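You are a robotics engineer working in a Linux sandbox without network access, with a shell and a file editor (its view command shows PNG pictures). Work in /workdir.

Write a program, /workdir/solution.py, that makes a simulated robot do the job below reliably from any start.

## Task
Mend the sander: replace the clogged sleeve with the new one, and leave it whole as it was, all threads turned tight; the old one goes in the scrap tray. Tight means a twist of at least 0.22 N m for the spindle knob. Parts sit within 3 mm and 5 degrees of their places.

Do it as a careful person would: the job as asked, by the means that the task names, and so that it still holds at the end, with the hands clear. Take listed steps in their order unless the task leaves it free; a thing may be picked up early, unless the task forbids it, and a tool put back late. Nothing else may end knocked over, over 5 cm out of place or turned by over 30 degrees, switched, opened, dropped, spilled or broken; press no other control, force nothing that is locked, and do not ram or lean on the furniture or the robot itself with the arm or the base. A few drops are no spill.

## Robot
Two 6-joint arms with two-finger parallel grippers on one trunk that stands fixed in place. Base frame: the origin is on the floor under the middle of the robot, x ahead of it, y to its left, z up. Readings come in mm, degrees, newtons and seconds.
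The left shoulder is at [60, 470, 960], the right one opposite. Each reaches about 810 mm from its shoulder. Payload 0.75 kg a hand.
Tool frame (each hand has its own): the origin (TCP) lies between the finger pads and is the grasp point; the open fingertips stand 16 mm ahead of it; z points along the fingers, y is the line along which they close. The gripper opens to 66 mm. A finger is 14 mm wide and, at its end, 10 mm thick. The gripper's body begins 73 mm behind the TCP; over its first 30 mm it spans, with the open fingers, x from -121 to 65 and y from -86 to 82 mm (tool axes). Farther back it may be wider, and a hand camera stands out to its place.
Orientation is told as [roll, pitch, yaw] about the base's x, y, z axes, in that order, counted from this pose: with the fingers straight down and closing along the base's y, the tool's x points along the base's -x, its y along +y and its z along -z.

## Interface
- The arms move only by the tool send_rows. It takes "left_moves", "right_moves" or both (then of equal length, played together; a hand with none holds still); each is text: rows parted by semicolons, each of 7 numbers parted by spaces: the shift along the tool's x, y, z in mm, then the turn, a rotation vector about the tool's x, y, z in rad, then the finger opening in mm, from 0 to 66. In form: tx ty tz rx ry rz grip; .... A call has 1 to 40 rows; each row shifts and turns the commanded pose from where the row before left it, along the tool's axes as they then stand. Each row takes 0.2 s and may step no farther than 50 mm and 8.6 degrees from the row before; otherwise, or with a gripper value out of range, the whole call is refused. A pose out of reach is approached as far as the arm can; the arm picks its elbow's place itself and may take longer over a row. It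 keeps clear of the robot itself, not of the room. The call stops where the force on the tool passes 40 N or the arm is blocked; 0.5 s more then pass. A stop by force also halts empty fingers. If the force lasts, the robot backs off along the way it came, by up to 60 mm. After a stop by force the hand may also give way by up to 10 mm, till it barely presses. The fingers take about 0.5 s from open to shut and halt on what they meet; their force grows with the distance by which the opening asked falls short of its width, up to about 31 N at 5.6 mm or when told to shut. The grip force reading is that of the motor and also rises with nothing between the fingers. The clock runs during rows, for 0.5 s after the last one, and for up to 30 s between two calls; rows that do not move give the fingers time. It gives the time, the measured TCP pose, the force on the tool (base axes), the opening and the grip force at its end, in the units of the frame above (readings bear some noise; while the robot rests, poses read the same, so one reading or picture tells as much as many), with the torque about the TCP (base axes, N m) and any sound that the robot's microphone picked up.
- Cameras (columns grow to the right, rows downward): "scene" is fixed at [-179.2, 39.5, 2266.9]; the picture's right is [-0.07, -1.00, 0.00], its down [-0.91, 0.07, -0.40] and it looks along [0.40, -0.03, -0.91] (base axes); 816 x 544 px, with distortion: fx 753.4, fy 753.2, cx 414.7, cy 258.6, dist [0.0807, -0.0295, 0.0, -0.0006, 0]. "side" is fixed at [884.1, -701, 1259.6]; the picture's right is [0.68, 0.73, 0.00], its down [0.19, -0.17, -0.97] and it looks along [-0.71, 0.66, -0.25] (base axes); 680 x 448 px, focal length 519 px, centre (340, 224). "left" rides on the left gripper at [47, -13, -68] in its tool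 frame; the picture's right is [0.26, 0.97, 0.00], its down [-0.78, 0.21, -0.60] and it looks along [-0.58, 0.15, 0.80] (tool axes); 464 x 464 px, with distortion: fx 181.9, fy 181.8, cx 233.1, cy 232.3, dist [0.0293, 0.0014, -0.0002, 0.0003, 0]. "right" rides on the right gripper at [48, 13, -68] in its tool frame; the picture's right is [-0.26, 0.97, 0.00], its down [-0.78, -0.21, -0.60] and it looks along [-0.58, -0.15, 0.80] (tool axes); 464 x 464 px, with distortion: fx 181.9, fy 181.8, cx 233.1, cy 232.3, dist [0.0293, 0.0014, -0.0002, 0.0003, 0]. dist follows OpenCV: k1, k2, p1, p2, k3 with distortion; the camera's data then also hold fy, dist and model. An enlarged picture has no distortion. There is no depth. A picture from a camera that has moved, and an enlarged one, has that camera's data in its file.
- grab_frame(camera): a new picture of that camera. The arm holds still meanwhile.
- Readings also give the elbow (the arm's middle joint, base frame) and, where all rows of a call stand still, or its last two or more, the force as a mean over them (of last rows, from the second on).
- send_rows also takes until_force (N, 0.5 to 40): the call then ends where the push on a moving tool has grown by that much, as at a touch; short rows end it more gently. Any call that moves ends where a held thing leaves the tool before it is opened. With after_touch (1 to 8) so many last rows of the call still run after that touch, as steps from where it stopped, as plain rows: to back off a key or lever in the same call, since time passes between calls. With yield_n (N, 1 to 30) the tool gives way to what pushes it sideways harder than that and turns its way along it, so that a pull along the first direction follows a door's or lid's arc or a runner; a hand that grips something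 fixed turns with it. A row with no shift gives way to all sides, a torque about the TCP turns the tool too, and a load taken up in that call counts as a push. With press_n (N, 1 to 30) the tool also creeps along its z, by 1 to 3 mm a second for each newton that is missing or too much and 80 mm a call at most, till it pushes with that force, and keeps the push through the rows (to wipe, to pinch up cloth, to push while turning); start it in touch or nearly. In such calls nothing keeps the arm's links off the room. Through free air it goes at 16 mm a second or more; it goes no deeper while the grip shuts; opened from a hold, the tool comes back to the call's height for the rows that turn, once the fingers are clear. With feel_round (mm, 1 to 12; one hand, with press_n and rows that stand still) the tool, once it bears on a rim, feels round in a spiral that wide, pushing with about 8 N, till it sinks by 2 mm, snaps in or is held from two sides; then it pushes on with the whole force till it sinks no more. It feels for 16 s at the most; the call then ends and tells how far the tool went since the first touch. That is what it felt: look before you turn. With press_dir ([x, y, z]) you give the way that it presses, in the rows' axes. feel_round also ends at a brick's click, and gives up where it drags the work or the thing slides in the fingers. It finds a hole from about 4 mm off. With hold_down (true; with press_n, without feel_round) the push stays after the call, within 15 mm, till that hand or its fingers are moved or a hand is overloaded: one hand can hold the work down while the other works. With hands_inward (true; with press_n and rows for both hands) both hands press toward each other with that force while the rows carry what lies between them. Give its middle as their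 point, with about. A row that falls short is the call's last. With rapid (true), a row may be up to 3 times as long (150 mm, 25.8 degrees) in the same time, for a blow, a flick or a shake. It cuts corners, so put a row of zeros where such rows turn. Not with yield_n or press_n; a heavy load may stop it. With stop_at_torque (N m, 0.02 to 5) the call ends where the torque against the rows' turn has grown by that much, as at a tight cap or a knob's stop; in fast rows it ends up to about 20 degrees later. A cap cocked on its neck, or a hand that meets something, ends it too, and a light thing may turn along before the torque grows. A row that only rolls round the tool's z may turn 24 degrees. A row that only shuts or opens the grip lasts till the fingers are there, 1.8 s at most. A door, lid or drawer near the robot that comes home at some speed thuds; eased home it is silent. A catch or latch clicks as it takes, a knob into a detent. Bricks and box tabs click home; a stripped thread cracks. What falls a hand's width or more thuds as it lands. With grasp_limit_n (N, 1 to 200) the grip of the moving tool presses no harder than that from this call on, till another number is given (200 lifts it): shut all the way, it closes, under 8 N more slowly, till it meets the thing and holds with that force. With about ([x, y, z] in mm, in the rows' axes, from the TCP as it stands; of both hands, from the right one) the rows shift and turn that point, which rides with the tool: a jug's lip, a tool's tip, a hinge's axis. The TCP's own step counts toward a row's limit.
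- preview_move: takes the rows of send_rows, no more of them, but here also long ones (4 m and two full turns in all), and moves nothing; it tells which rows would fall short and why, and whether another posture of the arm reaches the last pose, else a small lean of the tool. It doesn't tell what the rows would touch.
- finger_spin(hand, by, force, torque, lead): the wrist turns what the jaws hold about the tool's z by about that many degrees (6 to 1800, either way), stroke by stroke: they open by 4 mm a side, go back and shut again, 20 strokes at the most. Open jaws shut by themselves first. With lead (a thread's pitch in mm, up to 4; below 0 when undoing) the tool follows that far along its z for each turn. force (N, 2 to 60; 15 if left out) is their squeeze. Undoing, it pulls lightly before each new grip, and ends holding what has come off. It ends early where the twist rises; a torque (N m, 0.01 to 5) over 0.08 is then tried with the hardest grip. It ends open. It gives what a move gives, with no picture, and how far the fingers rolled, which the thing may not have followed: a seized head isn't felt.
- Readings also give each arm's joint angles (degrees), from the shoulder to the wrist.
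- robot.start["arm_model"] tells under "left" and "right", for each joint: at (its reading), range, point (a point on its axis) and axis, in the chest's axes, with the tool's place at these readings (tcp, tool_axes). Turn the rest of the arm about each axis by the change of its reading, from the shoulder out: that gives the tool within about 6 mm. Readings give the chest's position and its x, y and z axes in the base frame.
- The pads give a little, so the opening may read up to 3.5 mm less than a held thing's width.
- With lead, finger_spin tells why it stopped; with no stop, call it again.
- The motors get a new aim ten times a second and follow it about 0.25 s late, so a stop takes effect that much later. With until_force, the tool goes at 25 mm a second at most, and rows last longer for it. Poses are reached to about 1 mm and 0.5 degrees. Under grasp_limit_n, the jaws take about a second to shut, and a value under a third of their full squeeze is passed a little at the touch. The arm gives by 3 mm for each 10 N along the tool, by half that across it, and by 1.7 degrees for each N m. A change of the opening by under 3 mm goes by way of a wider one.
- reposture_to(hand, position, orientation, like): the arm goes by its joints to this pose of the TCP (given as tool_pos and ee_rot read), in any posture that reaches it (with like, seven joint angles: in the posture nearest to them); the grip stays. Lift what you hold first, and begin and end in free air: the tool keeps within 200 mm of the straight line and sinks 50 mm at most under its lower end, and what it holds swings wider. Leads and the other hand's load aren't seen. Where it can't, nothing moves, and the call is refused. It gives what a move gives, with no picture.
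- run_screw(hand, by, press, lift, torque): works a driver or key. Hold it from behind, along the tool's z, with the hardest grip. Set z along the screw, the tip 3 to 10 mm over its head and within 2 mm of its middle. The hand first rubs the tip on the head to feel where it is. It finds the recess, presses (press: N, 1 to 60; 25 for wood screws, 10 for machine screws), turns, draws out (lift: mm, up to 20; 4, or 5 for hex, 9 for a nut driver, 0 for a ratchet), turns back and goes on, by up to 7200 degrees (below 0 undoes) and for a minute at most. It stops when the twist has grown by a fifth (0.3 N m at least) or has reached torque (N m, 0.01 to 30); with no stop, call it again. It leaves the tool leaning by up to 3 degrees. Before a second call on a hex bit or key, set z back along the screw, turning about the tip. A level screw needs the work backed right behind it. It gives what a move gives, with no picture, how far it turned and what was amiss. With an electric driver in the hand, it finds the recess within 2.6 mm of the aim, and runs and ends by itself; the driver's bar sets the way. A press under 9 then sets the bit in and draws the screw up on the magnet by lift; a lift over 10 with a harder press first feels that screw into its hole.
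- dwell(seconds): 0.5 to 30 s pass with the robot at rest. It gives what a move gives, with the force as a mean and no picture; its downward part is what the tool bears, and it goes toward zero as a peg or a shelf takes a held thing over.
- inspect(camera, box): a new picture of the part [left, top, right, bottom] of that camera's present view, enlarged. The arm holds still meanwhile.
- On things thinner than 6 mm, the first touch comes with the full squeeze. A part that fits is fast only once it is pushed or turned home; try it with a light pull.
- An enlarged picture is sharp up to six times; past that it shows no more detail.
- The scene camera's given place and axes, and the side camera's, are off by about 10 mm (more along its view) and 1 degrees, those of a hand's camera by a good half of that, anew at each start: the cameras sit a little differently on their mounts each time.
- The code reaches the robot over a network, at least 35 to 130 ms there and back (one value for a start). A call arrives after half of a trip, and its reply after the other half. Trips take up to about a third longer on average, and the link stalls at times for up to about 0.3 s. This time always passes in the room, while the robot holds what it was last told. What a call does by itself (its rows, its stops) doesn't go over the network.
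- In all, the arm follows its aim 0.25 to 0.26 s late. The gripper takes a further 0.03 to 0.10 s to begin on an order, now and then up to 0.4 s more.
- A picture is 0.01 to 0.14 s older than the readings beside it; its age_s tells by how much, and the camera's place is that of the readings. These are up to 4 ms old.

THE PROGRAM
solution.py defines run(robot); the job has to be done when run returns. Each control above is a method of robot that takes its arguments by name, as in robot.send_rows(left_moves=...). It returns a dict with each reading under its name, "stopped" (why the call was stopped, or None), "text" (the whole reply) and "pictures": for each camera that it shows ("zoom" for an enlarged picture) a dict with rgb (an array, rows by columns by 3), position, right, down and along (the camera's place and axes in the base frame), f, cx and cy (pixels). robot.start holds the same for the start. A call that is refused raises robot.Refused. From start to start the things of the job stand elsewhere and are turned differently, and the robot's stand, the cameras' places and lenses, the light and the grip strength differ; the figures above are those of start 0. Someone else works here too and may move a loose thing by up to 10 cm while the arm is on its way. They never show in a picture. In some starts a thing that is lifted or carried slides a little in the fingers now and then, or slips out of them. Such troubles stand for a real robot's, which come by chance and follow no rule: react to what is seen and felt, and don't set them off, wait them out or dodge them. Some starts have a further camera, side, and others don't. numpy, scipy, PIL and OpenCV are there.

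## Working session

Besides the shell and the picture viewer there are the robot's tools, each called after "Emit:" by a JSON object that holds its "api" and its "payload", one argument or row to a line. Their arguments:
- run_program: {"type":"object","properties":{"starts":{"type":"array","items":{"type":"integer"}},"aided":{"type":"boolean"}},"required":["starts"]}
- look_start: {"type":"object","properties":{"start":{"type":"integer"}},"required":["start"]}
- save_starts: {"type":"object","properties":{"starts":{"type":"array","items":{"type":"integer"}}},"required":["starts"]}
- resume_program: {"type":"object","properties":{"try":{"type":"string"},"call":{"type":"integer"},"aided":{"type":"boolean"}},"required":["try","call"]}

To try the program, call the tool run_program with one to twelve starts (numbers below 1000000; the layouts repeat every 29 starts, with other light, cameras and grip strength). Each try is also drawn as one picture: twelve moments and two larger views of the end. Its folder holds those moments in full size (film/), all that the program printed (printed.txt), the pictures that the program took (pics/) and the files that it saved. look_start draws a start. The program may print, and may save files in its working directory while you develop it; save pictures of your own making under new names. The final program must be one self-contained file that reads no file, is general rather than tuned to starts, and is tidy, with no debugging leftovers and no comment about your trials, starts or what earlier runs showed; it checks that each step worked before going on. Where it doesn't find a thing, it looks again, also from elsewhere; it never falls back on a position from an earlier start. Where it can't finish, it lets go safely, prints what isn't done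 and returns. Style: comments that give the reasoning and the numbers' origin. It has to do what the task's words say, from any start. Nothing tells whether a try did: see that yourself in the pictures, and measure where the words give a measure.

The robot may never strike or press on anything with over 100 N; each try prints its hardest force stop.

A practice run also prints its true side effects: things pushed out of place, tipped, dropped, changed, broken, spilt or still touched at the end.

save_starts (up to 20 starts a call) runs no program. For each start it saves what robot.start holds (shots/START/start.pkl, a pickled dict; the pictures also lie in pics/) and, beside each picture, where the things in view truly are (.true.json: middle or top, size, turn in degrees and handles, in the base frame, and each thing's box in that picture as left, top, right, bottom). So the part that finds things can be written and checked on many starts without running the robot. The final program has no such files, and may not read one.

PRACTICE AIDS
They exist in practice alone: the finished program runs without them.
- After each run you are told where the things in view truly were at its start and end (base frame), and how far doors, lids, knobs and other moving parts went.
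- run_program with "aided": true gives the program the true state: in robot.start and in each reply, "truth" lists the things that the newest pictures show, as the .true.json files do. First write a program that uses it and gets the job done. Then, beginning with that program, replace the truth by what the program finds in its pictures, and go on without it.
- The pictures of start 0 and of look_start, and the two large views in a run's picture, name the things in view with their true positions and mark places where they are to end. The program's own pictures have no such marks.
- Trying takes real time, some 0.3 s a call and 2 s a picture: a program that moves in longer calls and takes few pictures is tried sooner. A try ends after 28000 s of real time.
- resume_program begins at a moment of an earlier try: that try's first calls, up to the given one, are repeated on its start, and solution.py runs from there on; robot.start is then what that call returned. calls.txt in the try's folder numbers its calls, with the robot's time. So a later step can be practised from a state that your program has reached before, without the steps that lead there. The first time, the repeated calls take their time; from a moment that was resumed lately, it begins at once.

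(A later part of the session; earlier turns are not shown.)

```bash
cd /workdir && wc -l src/*.py && cat src/a_geom.py src/b_vision.py
```

```text
  106 src/a_geom.py
  527 src/b_vision.py
  260 src/c_arm.py
  746 src/d_job.py
   22 src/e_run.py
    5 src/m1.py
   25 src/x1.py
   18 src/x2.py
   16 src/x3.py
  130 src/z_dev.py
 1855 total
import copy

import cv2
import numpy as np
from scipy.ndimage import gaussian_filter1d
from scipy.spatial.transform import Rotation

inv, norm = np.linalg.inv, np.linalg.norm
rad, deg = np.radians, np.degrees
UP = np.array([0.0, 0.0, 1.0])


class Trouble(Exception):
    """A step could not be done or could not be confirmed."""


class Mishap(Trouble):
    """A trouble after which it is worth looking around and trying again."""


# ---------------------------------------------------------------- poses (4 x 4, mm)

def turn(vector):
    return Rotation.from_rotvec(vector).as_matrix()


def turn_of(matrix):
    return Rotation.from_matrix(matrix[:3, :3]).as_rotvec()


def pose(place=(0, 0, 0), axes=np.eye(3)):
    out = np.eye(4)
    out[:3, :3], out[:3, 3] = axes, place
    return out


def step(x):
    """The pose of a shift x[:3] and a rotation vector x[3:]."""
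    return pose(x[:3], turn(x[3:]))


def step_of(matrix):
    return np.r_[matrix[:3, 3], turn_of(matrix)]


def apply(matrix, points):
    return np.asarray(points, float) @ matrix[:3, :3].T + matrix[:3, 3]


def shifted(matrix, by):
    return pose(by) @ matrix


def about_y(angle):
    return turn([0, angle, 0])


def about_z(angle):
    return turn([0, 0, angle])


def heading(vector):
    return np.arctan2(vector[1], vector[0])


def upright(place, yaw=0.0):
    return pose(place, about_z(yaw))


def yaw_of(matrix):
    return heading(matrix[:3, 0])


def lean(matrix):
    """Degrees between a pose's z and the vertical."""
    return deg(np.arccos(np.clip(matrix[2, 2], -1, 1)))


def unit(vector):
    return vector / max(norm(vector), 1e-9)


def swing(start, end):
    """The least turn that takes one unit vector into another."""
    axis = np.cross(start, end) + [1e-9, 0, 0]  # opposite vectors leave the axis free
    return turn(unit(axis) * np.arctan2(norm(axis), np.dot(start, end)))


def rows(*columns):
    return np.stack(np.broadcast_arrays(*columns), 1).astype(float)


def cage(radius, low, high):
    """Points on the two rims of a cylinder."""
    a = np.arange(16) * np.pi / 8
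    return np.vstack([rows(radius * np.cos(a), radius * np.sin(a), z) for z in (low, high)])


def lattice(*spans):
    """All combinations of the given values, one to a row."""
    return np.stack(np.meshgrid(*spans, indexing="ij"), -1).reshape(-1, len(spans)).astype(float)


def span(half, stride):
    count = int(np.ceil(half / stride))
    return np.arange(-count, count + 1) * stride


# ---------------------------------------------------------------- shapes

class Shape:
    """A thing that stands along its own z. Solids (radius, from, to) hide what is behind them;
    rims (radius, height, slack) and walls (radius, from, to, slack) are the edges it shows.
    Slack is how far, in mm, an edge may lie from the model. Rests are the tilts at which it can lie
    on a level surface, each with the headings (degrees) that look different enough to be tried."""

    def __init__(self, name, height, solids, rims=(), walls=(), rests=((0, [0]),)):
        self.name, self.height, self.solids, self.rims, self.walls = name, height, solids, rims, walls
        self.radius = max(solid[0] for solid in solids)
        self.hull = np.vstack([cage(*solid) for solid in solids])
        # The star comes to rest on two lobes, which lie 36 degrees to either side of its -x.
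        self.rests = [pose(axes=about_z(rad(towards))) @ inv(self.footing(about_y(rad(tilt)) @ UP))
                      for tilt, headings in rests for towards in headings]

    def footing(self, up):
        """With this direction of the shape pointing up: the level frame under its middle that it stands on."""
        middle = UP * self.height / 2
        return pose(middle + up * ((self.hull - middle) @ up).min(), swing(UP, up))

    def width(self, grasp):
        """Its extent between the fingers, at this pose in the tool frame."""
        return np.ptp(apply(grasp, self.hull)[:, 1])

    def edges(self, eye):
        """Rows of point, tangent and slack, as seen from this place in the shape's frame."""
        out = [np.zeros((0, 7))]
        for radius, z, slack in self.rims:
            a = np.linspace(0, 2 * np.pi, int(14 + 1.6 * radius), endpoint=False)
            out.append(rows(radius * np.cos(a), radius * np.sin(a), z, -np.sin(a), np.cos(a), 0, slack))
        for radius, low, high, slack in self.walls:
            z = np.linspace(low + 1.5, high - 1.5, int(3 + (high - low) / 4))
            graze = np.arccos(min(1.0, radius / max(norm(eye[:2]), 1e-6)))
            for a in heading(eye) + np.array([-graze, graze]):
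                out.append(rows(radius * np.cos(a), radius * np.sin(a), z, 0, 0, 1, slack))
        return self.unhidden(np.vstack(out), eye)

    def unhidden(self, edges, eye):
        return edges[~self.hides(edges[:, :3], eye)]

    def hides(self, points, eye, margin=-0.1):
        """Which points lie behind a solid, its radius grown by the margin. The ends are drawn in a little,
        which spares the edges that lie on them."""
        hidden = np.zeros(len(points), bool)
        way = eye - points
        rise = np.where(abs(way[:, 2]) < 1e-6, 1e-6, way[:, 2])
        nearest = -(points[:, :2] * way[:, :2]).sum(1) / ((way[:, :2] ** 2).sum(1) + 1e-9)
        for radius, low, high in self.solids:
            inset = 0.1 if margin < 0 else 1.0
            a, b = (low + inset - points[:, 2]) / rise, (high - inset - points[:, 2]) / rise
            first, last = np.maximum(np.minimum(a, b), 0), np.minimum(np.maximum(a, b), 1)
            at = np.clip(nearest, first, last)[:, None]
            hidden |= (first < last) & (norm(points[:, :2] + at * way[:, :2], axis=1) < radius + margin)
        return hidden

    def distance(self, points):
        """How near these points come to the shape, or to what it stands on."""
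        across = norm(points[:, :2], axis=1)
        return min(np.hypot(np.maximum(across - radius, 0), np.maximum(points[:, 2] - high, 0)).min()
                   for radius, _, high in self.solids)


class Star(Shape):
    """The knob: five lobes, one of them along its x, over a round hub. Being black, the star shows
    its outline only: those edges of either face whose sight lines miss the other face."""
    MEAN, LOBE, LOW, HIGH = 17.03, 2.71, 8.7, 19.45

    def edges(self, eye):
        a = np.linspace(0, 2 * np.pi, 90, endpoint=False)
        flat = (self.MEAN + self.LOBE * np.cos(5 * a))[:, None] * np.c_[np.cos(a), np.sin(a)]
        along = np.roll(flat, -1, 0) - np.roll(flat, 1, 0)
        along /= norm(along, axis=1, keepdims=True)
        facing = ((eye[:2] - flat) * np.c_[along[:, 1], -along[:, 0]]).sum(1) > 0
        out = [super().edges(eye)]
        for z, other in ((self.LOW, self.HIGH), (self.HIGH, self.LOW)):
            beyond = (eye[2] - z) * (other - z) > 0  # the other face is the nearer one
            there = flat + (eye[:2] - flat) * (other - z) / (eye[2] - z + 1e-6)
            clear = norm(there, axis=1) > self.MEAN + self.LOBE * np.cos(5 * np.arctan2(there[:, 1], there[:, 0]))
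            out.append(rows(*flat.T, z, *along.T, 0, 0.2)[clear & (facing == beyond)])
        return np.vstack(out)


class Table(Shape):
    """The sander's square table, its red ring, and the drum and stud that stand on it."""
    HALF = 99.7

    def edges(self, eye):
        t, h = np.linspace(-0.92, 0.92, 24) * self.HALF, self.HALF
        sides = [rows(s * h, t, 0, 0, 1, 0, 0.8) for s in (-1, 1)] + [rows(t, s * h, 0, 1, 0, 0, 0.8) for s in (-1, 1)]
        return np.vstack([super().edges(eye), self.unhidden(np.vstack(sides), eye)])

    def hides(self, points, eye, margin=-0.1):
        crossing = points[:, :2] + (eye[:2] - points[:, :2]) * points[:, 2:] / (points[:, 2:] - eye[2] + 1e-9)
        under = (points[:, 2] < -15) & (abs(crossing).max(1, initial=0) < self.HALF)
        return under | super().hides(points, eye, margin)


class Tray(Shape):
    """The scrap tray, from the middle of its floor. Only its four walls are in a hand's way."""

    def distance(self, points):
        across = abs(points[:, :2]).max(1) - TRAY_WIDTH / 2
        return np.hypot(across, np.maximum(points[:, 2] - self.height, 0)).min()


RING, DRUM_TOP, STUD_TOP, BENCH = 41.95, 76, 114, -78
TRAY_WIDTH, TRAY_HEIGHT, TRAY_FLOOR = 130, 30, 4
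SCRAP_TRAY = Tray("tray", TRAY_HEIGHT - TRAY_FLOOR, [(TRAY_WIDTH / 2, -TRAY_FLOOR, -2)])
SANDER = Table("sander", 114, [(25, 0, 72), (23, 72, 76), (3.86, 76, 114)],
               [(RING, 0, 0.1), (25, 0, 0.3), (23, 76, 0.6)], [(25, 0, 72, 0.15), (3.86, 77, 113, 0.15)])
SLEEVE = Shape("sleeve", 76, [(27.7, 0, 76)], [(27.7, 0, 0.5), (25.25, 0, 0.1), (27.7, 76, 0.1), (25.25, 76, 0.1)],
               [(27.7, 0, 76, 0.15)], [(0, [0]), (90, range(0, 180, 9))])
WASHER = Shape("washer", 9, [(28, 0, 9)], [(28, 0, 0.15), (28, 9, 0.1), (4.5, 0, 0.1), (4.5, 9, 0.1)], [(28, 0, 9, 0.1)])
COLLAR = Shape("collar", 14, [(10.95, 0, 14)], [(10.95, 0, 0.1), (10.95, 14, 0.1), (4.5, 0, 0.1), (4.5, 14, 0.1)],
               [(10.95, 0, 14, 0.1)], [(0, [0]), (90, range(0, 180, 18))])
KNOB = Star("knob", 20, [(9, 0, 8), (19.75, 8, 19.5)], [(9, 0, 0.3), (4.5, 0, 0.3), (4.55, 19.6, 0.2)], [(9, 0, 8, 0.2)],
            [(0, range(0, 72, 18)), (180, range(0, 72, 18)), (43, range(0, 360, 20)), (90, range(0, 360, 20))])
KNOB_BULK = Shape("knob", 20, [(11, 0, 8), (21, 8, 24)])  # where its turn and height are not known

FINGER_X = 3.4


class Fingers:
    """The two fingers in the tool frame: wedges that widen from a 10 mm wide tip, 16 mm ahead of
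    the TCP. Corner points are (x, y outward of the pad, z), measured from their outlines."""
    TIP_OUT, TIP_NEAR, TIP_FAR = (5.13, 1.05, 16), (5.13, 0.05, 16), (-5.13, 0.05, 16)
    BACK_OUT, BACK_FAR = (12.67, 20.34, -25), (-19.9, 4.06, -25)

    radius = 40

    def __init__(self, gap):
        self.gap = gap

    def edges(self, eye=None):
        """Tangents run so that the edge's normal in the picture points away from the finger."""
        out = []
        for side in (-1, 1):
            for a, b, way, at in ((self.TIP_OUT, self.BACK_OUT, 1, np.linspace(0.08, 1, 24)),
                                  (self.TIP_NEAR, self.TIP_FAR, -1, np.linspace(0.2, 0.8, 8)),
                                  (self.TIP_FAR, self.BACK_FAR, -1, np.linspace(0.08, 1, 24))):
                a, b = [np.array([x + FINGER_X, side * (self.gap / 2 + y), z]) for x, y, z in (a, b)]
                out.append(rows(*(a + np.outer(at, b - a)).T, *(side * way * (b - a) / norm(b - a)), 0.1))
        return np.vstack(out)

    def hides(self, points, eye, margin):
        hidden = np.zeros(len(points), bool)
        for side in (-1, 1):
            corner = np.array([FINGER_X, side * self.gap / 2, 16])
            faces = np.array([[0, 0, 1], [0, -side, 0], [0, side, 0.47], [1, 0, 0.18], [-1, 0, 0.36]])
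            limits = np.array([margin, -0.3, 1.1 + margin, 5.2 + margin, 5.2 + margin])
            start, end = (points - corner) @ faces.T - limits, (eye - corner) @ faces.T - limits
            cross = start / np.where(start == end, 1e-9, start - end)
            first = np.where(start > 0, np.where(end > 0, 2, cross), 0).max(1)
            last = np.where((end > 0) & (start <= 0), cross, 1).min(1)
            hidden |= first < last
        return hidden


# ---------------------------------------------------------------- pictures

RED, GREEN, BRASS, BLACK = range(4)
COLOUR = {SLEEVE: RED, COLLAR: BRASS, KNOB: BLACK}
CELL = 35


def sample(image, at):
    flat = np.asarray(at, np.float32).reshape(-1, 2)
    out = np.zeros((len(flat),) + image.shape[2:], np.float32)
    for k in range(0, len(flat), 30000):  # remap takes no more than 32767 columns
        part = flat[None, k:k + 30000]
        out[k:k + 30000] = cv2.remap(image, part, None, cv2.INTER_LINEAR, borderMode=cv2.BORDER_REPLICATE)[0]
    return out.reshape(at.shape[:-1] + image.shape[2:])


class View:
    """A picture with its lens. Points are in the camera's frame: right, down, along."""

    def __init__(self, picture):
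        self.rgb = picture["rgb"].astype(np.float32)
        self.size = np.array(self.rgb.shape[1::-1])
        self.focal = np.array([picture["f"], picture.get("fy", picture["f"])])
        self.centre = np.array([picture["cx"], picture["cy"]]) - 0.5
        self.dist = np.array(picture.get("dist", np.zeros(5)), float)
        axes = np.array([picture["right"], picture["down"], picture["along"]]).T
        self.told = pose(picture["position"], Rotation.from_matrix(axes).as_matrix())
        self.tone = 16 * np.sqrt(self.rgb + 4)  # gives edges in the shade the weight of lit ones
        self.cached_field = None

    def shrunk(self, factor):
        """The same picture with fewer pixels, for searching in long strides."""
        if factor < 1.2:
            return self
        small = copy.copy(self)
        small.size = np.round(self.size / factor).astype(int)
        small.rgb, small.tone = [cv2.resize(image, tuple(small.size.tolist()), interpolation=cv2.INTER_AREA)
                                 for image in (self.rgb, self.tone)]
        scale = small.size / self.size
        small.focal, small.centre, small.cached_field = self.focal * scale, (self.centre + 0.5) * scale - 0.5, None
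        return small

    def pixels(self, points):
        x, y = np.moveaxis(points[..., :2] / np.maximum(points[..., 2:], 1e-3), -1, 0)
        k1, k2, p1, p2, k3 = self.dist
        r = np.minimum(x * x + y * y, 6)
        bent = [x * k + 2 * p1 * x * y + p2 * (r + 2 * x * x), y * k + p1 * (r + 2 * y * y) + 2 * p2 * x * y]
        return np.clip(np.stack(bent, -1) * self.focal + self.centre, -1e4, 1e4)

    def rays(self, pixels):
        pixels = np.asarray(pixels, float)
        ray = np.concatenate([(pixels - self.centre) / self.focal, np.ones(pixels.shape[:-1] + (1,))], -1)
        for _ in range(8):
            ray[..., :2] += (pixels - self.pixels(ray)) / self.focal
        return ray

    def inside(self, pixels, margin=3):
        return ((pixels > margin) & (pixels < self.size - 1 - margin)).all(-1)

    def sees(self, points, blockers, margin):
        """Which points are in the picture and not behind one of these (shape, pose in the camera's frame)."""
        seen = (points[:, 2] > 15) & self.inside(self.pixels(points))
        for shape, at in blockers:
            seen &= ~shape.hides(apply(inv(at), points), inv(at)[:3, 3], margin)
        return seen

    def project(self, placed, edges):
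        """Pixels and unit normals of edges that belong to a thing at this pose."""
        at = self.pixels(apply(placed, edges[:, :3]))
        along = self.pixels(apply(placed, edges[:, :3] + 0.1 * edges[:, 3:6])) - at
        along /= norm(along, axis=1, keepdims=True) + 1e-9
< truncated lines 352-395 >
... xy = [cv2.GaussianBlur(g.mean(2), (0, 0), 0.8) for g in (gx * gx, gy * gy, gx * gy)]
            self.cached_field = cv2.GaussianBlur(np.dstack([xx - yy, 2 * xy]) / (xx + yy + 3)[..., None], (0, 0), 1.3)
        return self.cached_field

    def find_edges(self, at, normals, reach, image=None):
        """Along each normal, the offset and strength of the best edge within reach. With an image of
        one channel, only edges that rise along the normal count."""
        offsets = np.arange(-reach - 3, reach + 3.01, 0.5)
        line = at[:, None] + offsets[:, None] * normals[:, None]
        beside = (normals[:, ::-1] * [1, -1])[:, None]
        profile = sum(sample(self.tone if image is None else image, line + k * beside) for k in (-1.5, 0, 1.5)) / 3
        slope = 2 * gaussian_filter1d(profile, 1.4, axis=1, order=1)
        slope = (np.sqrt((slope ** 2).mean(2)) if image is None else slope)[:, 4:-4]
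        offsets = offsets[5:-5]
        before, here, after = slope[:, :-2], slope[:, 1:-1], slope[:, 2:]
        merit = np.where((here >= before) & (here > after), np.sqrt(np.maximum(here, 0)), 0)
        best = (merit * np.exp(-0.5 * (offsets / reach) ** 2)).argmax(1)
        a, b, c, found = [x[np.arange(len(best)), best] for x in (before, here, after, merit)]
        return offsets[best] + 0.25 * (a - c) / np.minimum(a - 2 * b + c, -1e-6) * (found > 0), found ** 2


class Outline:
    """The edges that a thing shows to a camera. Its pieces are (shape, pose in the thing's frame);
    the things that may stand in the way are (shape, pose in the camera's frame)."""

    def __init__(self, view, pieces, blockers=()):
        self.view, self.pieces, self.blockers = view, pieces, list(blockers)

    def visible(self, placed):
        eye, out = inv(placed)[:3, 3], []
        for shape, at in self.pieces:
            edges = shape.edges(apply(inv(at), eye))
            play = 0 if shape is self.pieces[0][0] else 0.35  # the later pieces sit loosely on the first
            edges = np.c_[apply(at, edges[:, :3]), edges[:, 3:6] @ at[:3, :3].T, np.maximum(edges[:, 6], play)]
            for other, there in self.pieces:
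                if other is not shape:
                    edges = edges[~other.hides(apply(inv(there), edges[:, :3]), apply(inv(there), eye))]
            out.append(edges)
        edges = np.vstack(out)
        return edges[self.view.sees(apply(placed, edges[:, :3]), self.blockers, 0.4)]

    def scores(self, placed, steps):
        """How well the edges agree with the picture after each of these small steps; many edges count
        for somewhat more than few."""
        edges = self.visible(placed)
        if len(edges) < 12:
            return np.zeros(len(steps))
        _, n = self.view.project(placed, edges)
        doubled = np.c_[n[:, 0] ** 2 - n[:, 1] ** 2, 2 * n[:, 0] * n[:, 1]]
        moved = edges[:, :3] @ turn(steps[:, 3:]).transpose(0, 2, 1) + steps[:, None, :3]
        at = self.view.pixels(apply(placed, moved))
        return ((sample(self.view.field(), at) * doubled).sum(2) * self.view.inside(at)).sum(1) / len(edges) ** 0.75

    def matches(self, placed, reach):
        """Pairs the edges with those of the picture. Gives how far they miss at any pose, in units of
        their uncertainty, and how strong the picture's edges are."""
        view, edges = self.view, self.visible(placed)
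        if len(edges) < 12:
            return (lambda trial: np.zeros(0)), np.zeros(0)
        at, normals = view.project(placed, edges)
        offset, strength = view.find_edges(at, normals, reach)
        target = at + offset[:, None] * normals
        sigma = np.hypot(0.35, edges[:, 6] * view.focal[0] / apply(placed, edges[:, :3])[:, 2])
        return (lambda trial: ((view.pixels(apply(trial, edges[:, :3])) - target) * normals).sum(1) / sigma), strength

    def refine(self, placed, expected, spread, reaches=(4, 2.5, 2), closer=None):
        """Pulls the edges onto those of the picture (and of a closer one from the same place), the pose
        being held to the expected one within the spread (mm and rad). Gives the pose, the share of
        edges that were met, and their number."""
        outlines = [self] + ([Outline(closer, self.pieces, self.blockers)] if closer else [])
        for reach in reaches:
            misses, strength = zip(*[outline.matches(placed, reach) for outline in outlines])
            strength = np.concatenate(strength)
            if not len(strength):
                return placed, 0.0, 0

            def miss(trial):
                return np.concatenate([each(trial) for each in misses])

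            for _ in range(4):
                r = miss(placed)
                slopes = np.stack([(miss(placed @ step(1e-4 * x)) - r) / 1e-4 for x in np.eye(6)], 1)
                # Neighbouring points share their errors, so four of them count as one.
                weight = np.clip((strength - 1) / 4, 0, 1) / (1 + (r / (0.6 * reach)) ** 2) ** 2 / 4
                pull = step_of(inv(expected) @ placed) / spread ** 2
                placed = placed @ step(-np.linalg.solve(slopes.T @ (weight[:, None] * slopes) + np.diag(spread ** -2.0),
                                                        slopes.T @ (weight * r) + pull))
            met = (abs(miss(placed)) < 1.8) & (strength > 2)
        return placed, met.mean(), met.sum()

    def fit(self, expected, spread, steps, stride=1.5, leads=4):
        """Refines the few most promising steps from the expected pose and keeps the best. The steps lie
        a stride apart, so they are tried on a picture in which a stride is about three pixels."""
        shape, at = self.pieces[0]
        depth = max(apply(expected @ at, [0, 0, shape.height / 2])[2], 50)
        coarse = Outline(self.view.shrunk(stride * self.view.focal[0] / depth / 3), self.pieces, self.blockers)
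        scores, fits = coarse.scores(expected, steps), []
        scaled = steps * [1, 1, 1, *[shape.radius * 2] * 3]
        for lead in range(leads + 1):
            # Most often nothing has moved, so the step nearest to none is always given a try.
            best = norm(scaled, axis=1).argmin() if lead == 1 else scores.argmax()
            placed = expected @ step(steps[best])
            if coarse.view is not self.view:
                placed = coarse.refine(placed, expected, spread, (2.5, 1.5))[0]
            fits.append(self.refine(placed, expected, spread))
            scores[norm(scaled - scaled[best], axis=1) < 1.5 * stride] = -np.inf
            if fits[-1][1] > 0.9:
                break
        return best_of(fits)

    def fit_closely(self, expected, spread, steps, **options):
        """A sleeve's two rims, 2.5 mm apart, are easily taken for each other. So a poor fit is
        followed by a search round it in strides of half a millimetre."""
        fit = self.fit(expected, spread, steps, **options)
        if 0.4 < fit[1] < 0.88:
            return best_of([fit, self.fit(fit[0], spread, lattice(*[span(3, 0.5)] * 3, [0], [0], [0]), 0.5)])
        return fit


def best_of(fits):
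    return max(fits, key=lambda fit: fit[1] * np.sqrt(fit[2]))


def find_ring(view, expected, degrees, stride=0.6):
    """Swings and scales the sander's expected pose about the camera till its ring is red inside and
    grey outside. Gives that pose and the step in redness."""
    red, eye = np.clip(view.redness(), 15, 60), inv(expected)[:3, 3]
    a = np.linspace(0, 2 * np.pi, 48, endpoint=False)
    circle = RING * np.c_[np.cos(a), np.sin(a), 0 * a]
    circle = circle[~Shape("stack", 0, [(31, 0, 86), (24, 100, 120)]).hides(circle, eye)]
    if len(circle) < 8:
        return expected, 0.0
    swings = turn(rad(lattice(span(degrees, stride), span(degrees, stride), [0])))
    best = (0.0, expected)
    for scale in 1 + span(degrees / 100, 0.04):
        scaled = pose(scale * expected[:3, 3], expected[:3, :3])
        inner, outer = [view.pixels(apply(scaled, k * circle) @ swings.transpose(0, 2, 1)) for k in (0.95, 1.05)]
        contrast = ((sample(red, inner) - sample(red, outer)) * view.inside(outer)).mean(1)
        if contrast.max() > best[0]:
            best = (contrast.max(), pose(apply(pose(axes=swings[contrast.argmax()]), scaled[:3, 3]), expected[:3, :3]))
    return best[1], best[0]


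def find_sander(outline, expected, degrees):
    """The ring fixes the table's middle; all other edges then fix how the table is turned about it."""
    placed, contrast = find_ring(outline.view, expected, degrees + 2)
    if contrast < 8:
        return expected, 0.0, 0
    ring = Outline(outline.view, [(Shape("ring", 0, [(31, 0, 86)], [(RING, 0, 0.1)]), pose())], outline.blockers)
    placed = ring.refine(placed, placed, np.r_[10, 10, 10, rad([0.5, 0.5, 0.1])], (4, 2.5))[0]
    stride = max(0.6, degrees / 8)
    steps = lattice([0], [0], [0], rad(span(degrees, stride)), rad(span(degrees, stride)), rad(span(degrees, 1.5 * stride)))
    return outline.fit(placed, np.r_[5, 5, 5, rad([degrees] * 3) / 2], steps)


def survey_sander(outline):
    """The sander anywhere in a picture whose camera knows which way is up. Each red patch is tried as
    the ring, whose width gives the distance; the table may be turned any way. Gives its pose or None."""
    view, fits = outline.view, []
    for blob in view.blobs(RED)[:12]:
        centre, radius = cv2.minEnclosingCircle(blob)
        expected = pose(view.rays(centre) * RING * view.focal[0] / radius, view.told[:3, :3].T)
        expected, contrast = find_ring(view, expected, 0.6, 0.15)
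        for yaw in rad(span(40, 10)) if contrast > 15 else ():
            turned = expected @ upright([0, 0, 0], yaw)
            grid = lattice(span(0.06, 0.01), rad(span(5, 1)))
            steps = np.c_[grid[:, :1] * inv(turned)[:3, 3], np.zeros((len(grid), 2)), grid[:, 1]]
            fits.append(outline.fit(turned, np.r_[40, 40, 60, rad([1, 1, 10])], steps, leads=1))
    placed, share, count = max(fits, key=lambda fit: fit[1] * fit[2], default=(None, 0, 0))
    return placed if share > 0.6 and count > 120 else None


def find_tray(view, camera):
    """The tray's pose, or None. Cast on the bench and on the plane of the rim, its green
    silhouette gives two shadows; what they share is its footprint, which must be a square of its size."""
    blobs = view.blobs(GREEN)[:12]
    middles = [view.on_plane(camera, blob.mean(0), BENCH) for blob in blobs]
    for blob, middle in zip(blobs, middles):
        pieces = [other for other, at in zip(blobs, middles) if norm(at - middle) < TRAY_WIDTH]
        for points in (blob, np.vstack(pieces)):
            shadows = [cv2.convexHull(view.on_plane(camera, points, z)[:, :2].astype(np.float32))
                       for z in (BENCH, BENCH + TRAY_HEIGHT)]
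            area, footprint = cv2.intersectConvexConvex(*shadows)
            if area > 0.6 * TRAY_WIDTH ** 2:
                centre, sides, angle = cv2.minAreaRect(footprint)
                if all(abs(side - TRAY_WIDTH) < 15 for side in sides) and norm(centre) < 800:
                    return upright([*centre, BENCH + TRAY_FLOOR], rad(angle))
    return None


def fit_tray(view, camera, blockers, around):
    """The tray's pose as a hand above it sees it, or None. Mapped onto the plane of its rim,
    the tray is a green square, which need not be in view as a whole."""
    offsets, reach = span(200, 4), span(96, 4)
    places = around[:2] + lattice(offsets, offsets)
    points = apply(inv(camera), rows(*places.T, BENCH + TRAY_HEIGHT))
    seen = view.sees(points, blockers, 3)
    green = seen * sample(view.shows(GREEN), view.pixels(points))
    fits = []
    for yaw in rad(np.arange(0, 90, 3)):
        square = abs(lattice(reach, reach) @ about_z(yaw)[:2, :2]).max(1) < TRAY_WIDTH / 2
        met, missed = [cv2.filter2D(cells.reshape(len(offsets), -1), -1, square.reshape(len(reach), -1) / square.sum(),
                                    borderType=cv2.BORDER_CONSTANT).ravel() for cells in (green, seen - green)]
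        merit = met - missed - norm(places - around[:2], axis=1) / 5000
        fits.append((merit.max(), met[merit.argmax()], missed[merit.argmax()], *places[merit.argmax()], yaw))
    _, met, missed, x, y, yaw = max(fits)
    return upright([x, y, BENCH + TRAY_FLOOR], yaw) if met > 0.2 and missed < 0.25 * met else None


def scan(view, camera, shape, blockers, guesses):
    """Tries a shape in each guessed pose, slid about by half a cell; it looks much the same that far.
    Gives the poses that the picture bears out, the best first."""
    def in_sight(at):  # the few edges of a thing that is mostly hidden would fit almost anywhere
        return view.sees(apply(inv(camera) @ at, shape.hull), blockers, -0.1).mean() > 0.6

    middle = np.mean([guess[:3, 3] for guess in guesses], 0)
    coarse = view.shrunk(view.focal[0] / norm(camera[:3, 3] - middle) / 1.2)
    steps, leads = lattice(*[span(CELL / 2, 2.5)] * 2, *[[0]] * 4), []
    for guess in guesses:
        scores = Outline(coarse, [(shape, pose(axes=guess[:3, :3]))], blockers).scores(inv(camera) @ pose(guess[:3, 3]), steps)
        leads.append((scores.max(), shifted(guess, steps[scores.argmax(), :3])))
    leads = [lead for _, lead in sorted(leads, key=lambda lead: -lead[0]) if in_sight(lead)]
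    centre, finds = pose(UP * shape.height / 2), []
    outline = Outline(view, [(shape, inv(centre))], blockers)
    spread = np.r_[5, 5, 5, rad([6, 6, 12 if shape is KNOB else 0.01])]
    steps = lattice(*[span(3, 1.5)] * 3, *[rad(span(4, 4))] * 2, [0])
    for rank, lead in enumerate(leads[:8]):
        placed, share, _ = (outline.fit if rank > 2 else outline.fit_closely)(inv(camera) @ lead @ centre, spread, steps, leads=1)
        placed = placed @ inv(centre)
        if shape in (COLLAR, KNOB):  # from the side, shadows and gaps look like these, but for their colour
            sure = share > 0.68 and view.stands_out(COLOUR[shape], apply(placed, shape.hull))
        else:
            sure = share > 0.8
        if sure and in_sight(camera @ placed):
            finds.append((share, camera @ placed))
    return [found for _, found in sorted(finds, key=lambda find: -find[0])]


def find_fingers(view, gap, mount):
    """Where the camera truly sits on the hand, from the dark fingers' outline. Gives that pose and
    the share of the outline that was met."""
    outline, expected = Outline(view, [(Fingers(gap), pose())]), inv(mount)
    edges = outline.visible(expected)
    _, normals = view.project(expected, edges)
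    shifts = lattice(*[span(16, 2)] * 3)
    at = view.pixels(apply(expected, edges[:, :3] + shifts[:, None]))
    aside, grey = normals * view.focal[0] / 70, view.tone.mean(2)
    contrast = np.clip(sample(grey, at + aside) - sample(grey, at - aside), -50, 50).mean(1)
    placed = expected @ pose(shifts[contrast.argmax()])
    placed, share, _ = outline.refine(placed, expected, np.r_[20, 20, 20, rad([0.3] * 3)], (6, 4, 2.5, 2))
    return inv(placed), share
```

```bash
cd /workdir && cat src/c_arm.py src/e_run.py
```

```text
# ---------------------------------------------------------------- arms

UPPER_ARM, FOREARM, HAND = np.array([59.55, 0, 300]), 300, 199.7
DOWN = np.diag([-1.0, 1.0, -1.0])
TIP = np.array([FINGER_X, 0, 16])
WIDE = 66
IMPOSSIBLE = 1000
REST = rad([0, -19, 91, 0, 109, 0])
STRAIGHTEST, SHARPEST = rad(28), rad(120)
LIMITS = rad([[-173, -102, 21, -173, -103, -173], [173, 69, 176, 173, 124, 173]])


def forward(joints):
    """The tool's pose, from the shoulder."""
    axes = about_z(joints[0]) @ about_y(joints[1])
    place = axes @ UPPER_ARM
    axes = axes @ about_y(joints[2])
    place = place + FOREARM * axes[:, 2]
    axes = axes @ about_z(joints[3]) @ about_y(joints[4]) @ about_z(joints[5])
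    return pose(place + HAND * axes[:, 2], axes)


def inverse(tool):
    """The joints for a tool pose, with the elbow up and the wrist bent down."""
    wrist, upper = tool[:3, 3] - HAND * tool[:3, 2], norm(UPPER_ARM)
    kink = np.arctan2(UPPER_ARM[0], UPPER_ARM[2])
    bend = np.arccos(np.clip((wrist @ wrist - upper ** 2 - FOREARM ** 2) / (2 * upper * FOREARM), -1, 1))
    rise = np.arctan2(norm(wrist[:2]), wrist[2]) - np.arctan2(FOREARM * np.sin(bend), upper + FOREARM * np.cos(bend))
    m = (about_z(heading(wrist)) @ about_y(rise + bend)).T @ tool[:3, :3]
    return np.array([heading(wrist), rise - kink, bend + kink,
                     np.arctan2(m[1, 2], m[0, 2]), np.arccos(np.clip(m[2, 2], -1, 1)), np.arctan2(m[2, 1], -m[2, 0])])


def hand_axes(towards, tilt):
    """The tool's axes when the fingers lean forward from the vertical by tilt degrees."""
    return about_z(towards) @ about_y(-rad(tilt)) @ DOWN


def hand_pose(tip, axes):
    """The tool with its fingertips at this place."""
    return pose(np.asarray(tip, float) - axes @ TIP, axes)


def upward(tool):
    """The steepest way up that keeps between the fingers."""
    return unit(UP - tool[2, 1] * tool[:3, 1])


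def hand_points(opening):
    """Points on the fingers and on the box that holds the gripper's body, in the tool frame."""
    points = []
    for back in np.linspace(0, 89, 12):
        sides = opening / 2 + np.array([0, max(10, 1.1 + 0.47 * back)])
        points.append(lattice(FINGER_X + np.linspace(-7 - 0.36 * back, 7 + 0.18 * back, 4), np.r_[sides, -sides], [16 - back]))
    return np.vstack(points + [lattice(np.linspace(-121, 65, 16), np.linspace(-86, 86, 15), [-73, -103])])


class Camera:
    def __init__(self, robot, name):
        self.robot, self.name = robot, name
        self.lens = View(robot.start["pictures"][name])

    def look(self, points=None):
        """A picture, enlarged as far as it can be and still hold these points (in the camera's frame)."""
        if points is None:
            return View(self.robot.grab_frame(camera=self.name)["pictures"][self.name])
        size = self.lens.size
        at = np.clip(self.lens.pixels(points), 0, size)
        low, high = at.min(0), at.max(0)
        extent = (size * np.clip(((high - low + 24) / size).max(), 0.24, 1)).astype(int)
        corner = np.clip((low + high - extent) / 2, 0, size - extent).astype(int)
        return View(self.robot.inspect(camera=self.name, box=np.r_[corner, corner + extent].tolist())["pictures"]["zoom"])


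class Arm:
    """One arm with its camera. All poses that it takes and gives are in the sander's frame."""

    def __init__(self, robot, hand):
        self.robot, self.hand = robot, hand
        self.side = 1 if hand == "left" else -1
        self.base = pose([60, 470 * self.side, 960])
        self.sander = pose()
        self.zero, self.patch, self.sightings = np.zeros(6), np.zeros(6), []
        self.opening, self.held, self.grasp, self.up = WIDE, None, None, UP
        self.read(robot.start)
        self.aim = self.joints.copy()
        self.eye = Camera(robot, hand)
        s = self.side
        self.mount = pose([47.55 + FINGER_X / 2, -12.55 * s, -68.5], Rotation.from_matrix(
            [[0.2559 * s, -0.7758, -0.5768], [0.9667, 0.2053 * s, 0.1527 * s], [0, -0.5967, 0.8025]]).as_matrix())

    def read(self, reply):
        a, s = rad(reply[self.hand + "_joint angles"]), -self.side
        self.joints = np.array([s * a[0], a[1], a[3], s * a[4], a[5], s * a[6]])
        self.gap = reply[self.hand + "_finger_gap"]
        self.force = self.sander[:3, :3].T @ reply[self.hand + "_wrist_force"]
        self.twist = float(np.array(reply[self.hand + "_ft_torque"]) @ forward(self.joints)[:3, 2])
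        self.stopped = reply.get("stopped")

    # ------------------------------------------------------------ where the hand truly is

    def tool_at(self, joints):
        tool = inv(self.sander) @ self.base @ forward(joints + self.zero)
        return pose(tool[:3, 3] + self.patch[:3], turn(self.patch[3:]) @ tool[:3, :3])

    def joints_for(self, goal):
        tool = pose(goal[:3, 3] - self.patch[:3], turn(-self.patch[3:]) @ goal[:3, :3])
        return inverse(inv(self.base) @ self.sander @ tool) - self.zero

    @property
    def tool(self):
        return self.tool_at(self.joints)

    @property
    def camera(self):
        return self.tool @ self.mount

    @property
    def footing(self):
        """In the tool frame, what the held part will stand on."""
        return self.grasp @ self.held.shape.footing(self.up)

    @property
    def carried(self):
        """Where the foot of the held part is."""
        return (self.tool @ self.footing)[:3, 3]

    @property
    def holds(self):
        """Whether the fingers stand as far apart as the held part is wide, less 8 mm for the pads' give and a skew."""
        return self.gap > self.held.shape.width(self.grasp) - 8

    @property
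    def shoulder(self):
        return (inv(self.sander) @ self.base)[:3, 3]

    def towards(self, place):
        """The heading from the shoulder to a place."""
        return heading(place - self.shoulder)

    def sighted(self, tool):
        """Takes in where the camera has found the tool to be. The sander's place and the joints' zeros are
        fitted to all sightings; what then remains of the latest one is patched on."""
        def error(joints, seen):
            told = self.tool_at(joints)
            return np.r_[seen[:3, 3] - told[:3, 3], turn_of(seen @ inv(told))]

        def misses(x):
            self.sander, self.zero, self.patch = pose(x[:3], about_z(x[3])), x[4:], np.zeros(6)
            scale = np.r_[1, 1, 1, rad([0.4] * 3)]
            return np.concatenate([self.zero / rad([1, 2, 2, 3, 3, 2])] + [error(*s) / scale for s in self.sightings])

        # Within 15 degrees of an earlier sighting the model is good to 3 mm; a miss of 7 means the sander has moved.
        apart = [deg(abs(joints - self.joints)[:5].max()) for joints, _ in self.sightings]
        if min(apart, default=90) < 15 and norm(error(self.joints, tool)[:3]) > 7:
            self.sightings = []
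        self.sightings = [s for s in self.sightings if abs(s[0] - self.joints).max() > rad(4)] + [(self.joints, tool)]
        x = np.r_[self.sander[:3, 3], turn_of(self.sander)[2], self.zero]
        for robust in (0, 1, 1):
            r = misses(x)
            slopes = np.stack([(misses(x + 1e-5 * dx) - r) / 1e-5 for dx in np.eye(len(x))], 1)
            weight = 1 / np.hypot(1, robust * r / 2)
            x = x - np.linalg.solve(slopes.T @ (weight[:, None] * slopes), slopes.T @ (weight * r))
        misses(x)
        self.patch = error(self.joints, tool)

    def look(self, points=None):
        return self.eye.look(None if points is None else apply(inv(self.camera), points))

    def strain(self, tool):
        """How badly a pose suits the joints: a stretched elbow, a straight or twisted wrist, a joint near its end."""
        q = deg(self.joints_for(tool))
        if q[2] < deg(STRAIGHTEST) or not 18 < q[4] < deg(SHARPEST) or max(abs(q[3]), abs(q[5])) > 165:
            return IMPOSSIBLE
        excess = np.array([45 - q[2], q[1] - 60, 30 - q[4], q[4] - 115, abs(q[5]) - 150])
        return (np.maximum(excess, 0) ** 2).sum() / 25 + (q[3] / 40) ** 2 + (q[5] / 45) ** 2

    def reachable(self, goal):
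        """The goal, leaned about the TCP as far as it takes to keep elbow and wrist from their ends."""
        home = self.shoulder - goal[:3, 3]
        axis = unit(np.cross(-goal[:3, 2], home))
        for angle in rad(np.arange(0, 45, 0.5)):
            leaned = pose(goal[:3, 3], turn(axis * angle) @ goal[:3, :3])
            joints = self.joints_for(leaned)
            if joints[2] > STRAIGHTEST and joints[4] < SHARPEST:
                break
        return leaned

    def way(self, start, goal, shares):
        """Poses along a straight line. They turn as the joints would, so that no joint is led past its end."""
        first, last = self.joints_for(start), self.joints_for(goal)
        return [self.reachable(pose((1 - k) * start[:3, 3] + k * goal[:3, 3], self.tool_at((1 - k) * first + k * last)[:3, :3]))
                for k in shares]

    # ------------------------------------------------------------ moving

    def send(self, steps, **options):
        for k in range(0, len(steps), 40):
            text = ";".join("%.3f %.3f %.3f %.5f %.5f %.5f %.1f" % (*x, self.opening) for x in steps[k:k + 40])
            self.read(self.robot.send_rows(**{self.hand + "_moves": text}, **options))
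            if self.stopped:
                break

    def follow(self, path):
        """Leads the joints along a path, keeping the lag that they now have behind their aim. In free air,
        sag and friction make up to 3.5 degrees of it; any more is an error in the aim, which is only reckoned
        from the rows sent. Under load, more than 7 degrees would only wind the arm up against something."""
        if norm(self.force) < 12:
            self.aim = self.joints + np.clip(self.aim - self.joints, -rad(3.5), rad(3.5))
        lag, steps = np.clip(self.aim - self.joints, -rad(7), rad(7)), []
        for target in np.clip(path + lag, *LIMITS):
            whole = step_of(inv(forward(self.aim)) @ forward(target))
            count = int(max(norm(whole[:3]) / 45, deg(norm(whole[3:])) / 8)) + 1
            aims = [forward(aim) for aim in np.linspace(self.aim, target, count + 1)]
            steps += [step_of(inv(a) @ b) for a, b in zip(aims, aims[1:])]
            self.aim = target
        self.send(steps)
        if self.stopped:
            self.aim = self.joints + lag
            raise Mishap("the %s arm was stopped (%s)" % (self.hand, self.stopped))

    def move(self, goal, pace=25):
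        """Along a straight line, easing in and out; pace is the mean length of a row."""
        start, goal = self.tool, self.reachable(goal)
        turned = deg(abs(self.joints_for(goal) - self.joints).max())
        count = int(max(norm((goal - start)[:3, 3]) / pace, turned / 5)) + 1
        shares = (1 - np.cos(np.pi * np.arange(1, count + 1) / count)) / 2
        self.follow([self.joints_for(tool) for tool in self.way(start, goal, shares)])

    def miss(self, goal, point=TIP):
        """How far a point of the hand is from its goal: across, in height, and the turn in degrees."""
        off = apply(self.tool, point) - apply(goal, point)
        return np.array([norm(off[:2]), abs(off[2]), deg(norm(turn_of(inv(goal) @ self.tool)))])

    def settle(self, goal, within=(3, 4, 2), point=TIP, tries=8):
        """The joints stick and sag, so each move is followed by others that make up what is missing."""
        goal = self.reachable(goal)
        for _ in range(tries):
            if (self.miss(goal, point) < within).all():
                return True
            self.move(goal)
        return (self.miss(goal, point) < within).all()

    def grip(self, opening, squeeze=200):
        self.opening = min(opening, WIDE)
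        self.send([np.zeros(6)], grasp_limit_n=squeeze)

    def hold(self, part, grasp, up=UP):
        """Notes that a part is in the hand. The closing fingers have pushed it to the middle between them."""
        self.held, self.up, part.mounted = part, up, False
        self.grasp = shifted(grasp, [0, -apply(grasp, UP * WAIST[part.shape])[1], 0])

    def roll(self, degrees, stride=23.5, **options):
        """Turns the last joint alone, clockwise as the hand sees it. Gives the degrees turned."""
        count, before = int(np.ceil(abs(degrees) / stride)), self.joints[5]
        self.send([np.r_[0, 0, 0, 0, 0, rad(degrees) / count]] * count, **options)
        self.aim[5] = self.joints[5] if self.stopped else self.aim[5] + rad(degrees)
        return deg(self.joints[5] - before)


def run(robot):
    job = Job(robot)
    steps = [("finding sander, tray and new sleeve", job.look_around),
             ("taking the knob off", job.bring, job.knob, TABLE),
             ("taking the collar off", job.bring, job.collar, TABLE),
             ("taking the washer off", job.bring, job.washer, TABLE),
             ("putting the clogged sleeve in the scrap tray", job.bring, job.old, TRAY),
             ("putting the new sleeve on", job.bring, job.new, SPINDLE),
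             ("putting the washer back", job.bring, job.washer, SPINDLE),
             ("putting the collar back", job.bring, job.collar, SPINDLE),
             ("screwing the knob on tight", job.tighten)]
    try:
        while steps:
            _, act, *arguments = steps[0]
            act(*arguments)
            del steps[0]
        print("The sander is mended; its knob took a twist of %.2f N m." % job.twist)
    except (Trouble, robot.Refused) as trouble:
        print("Stopped: %s. Not done: %s." % (trouble, "; ".join(step[0] for step in steps)))
    job.withdraw()
```

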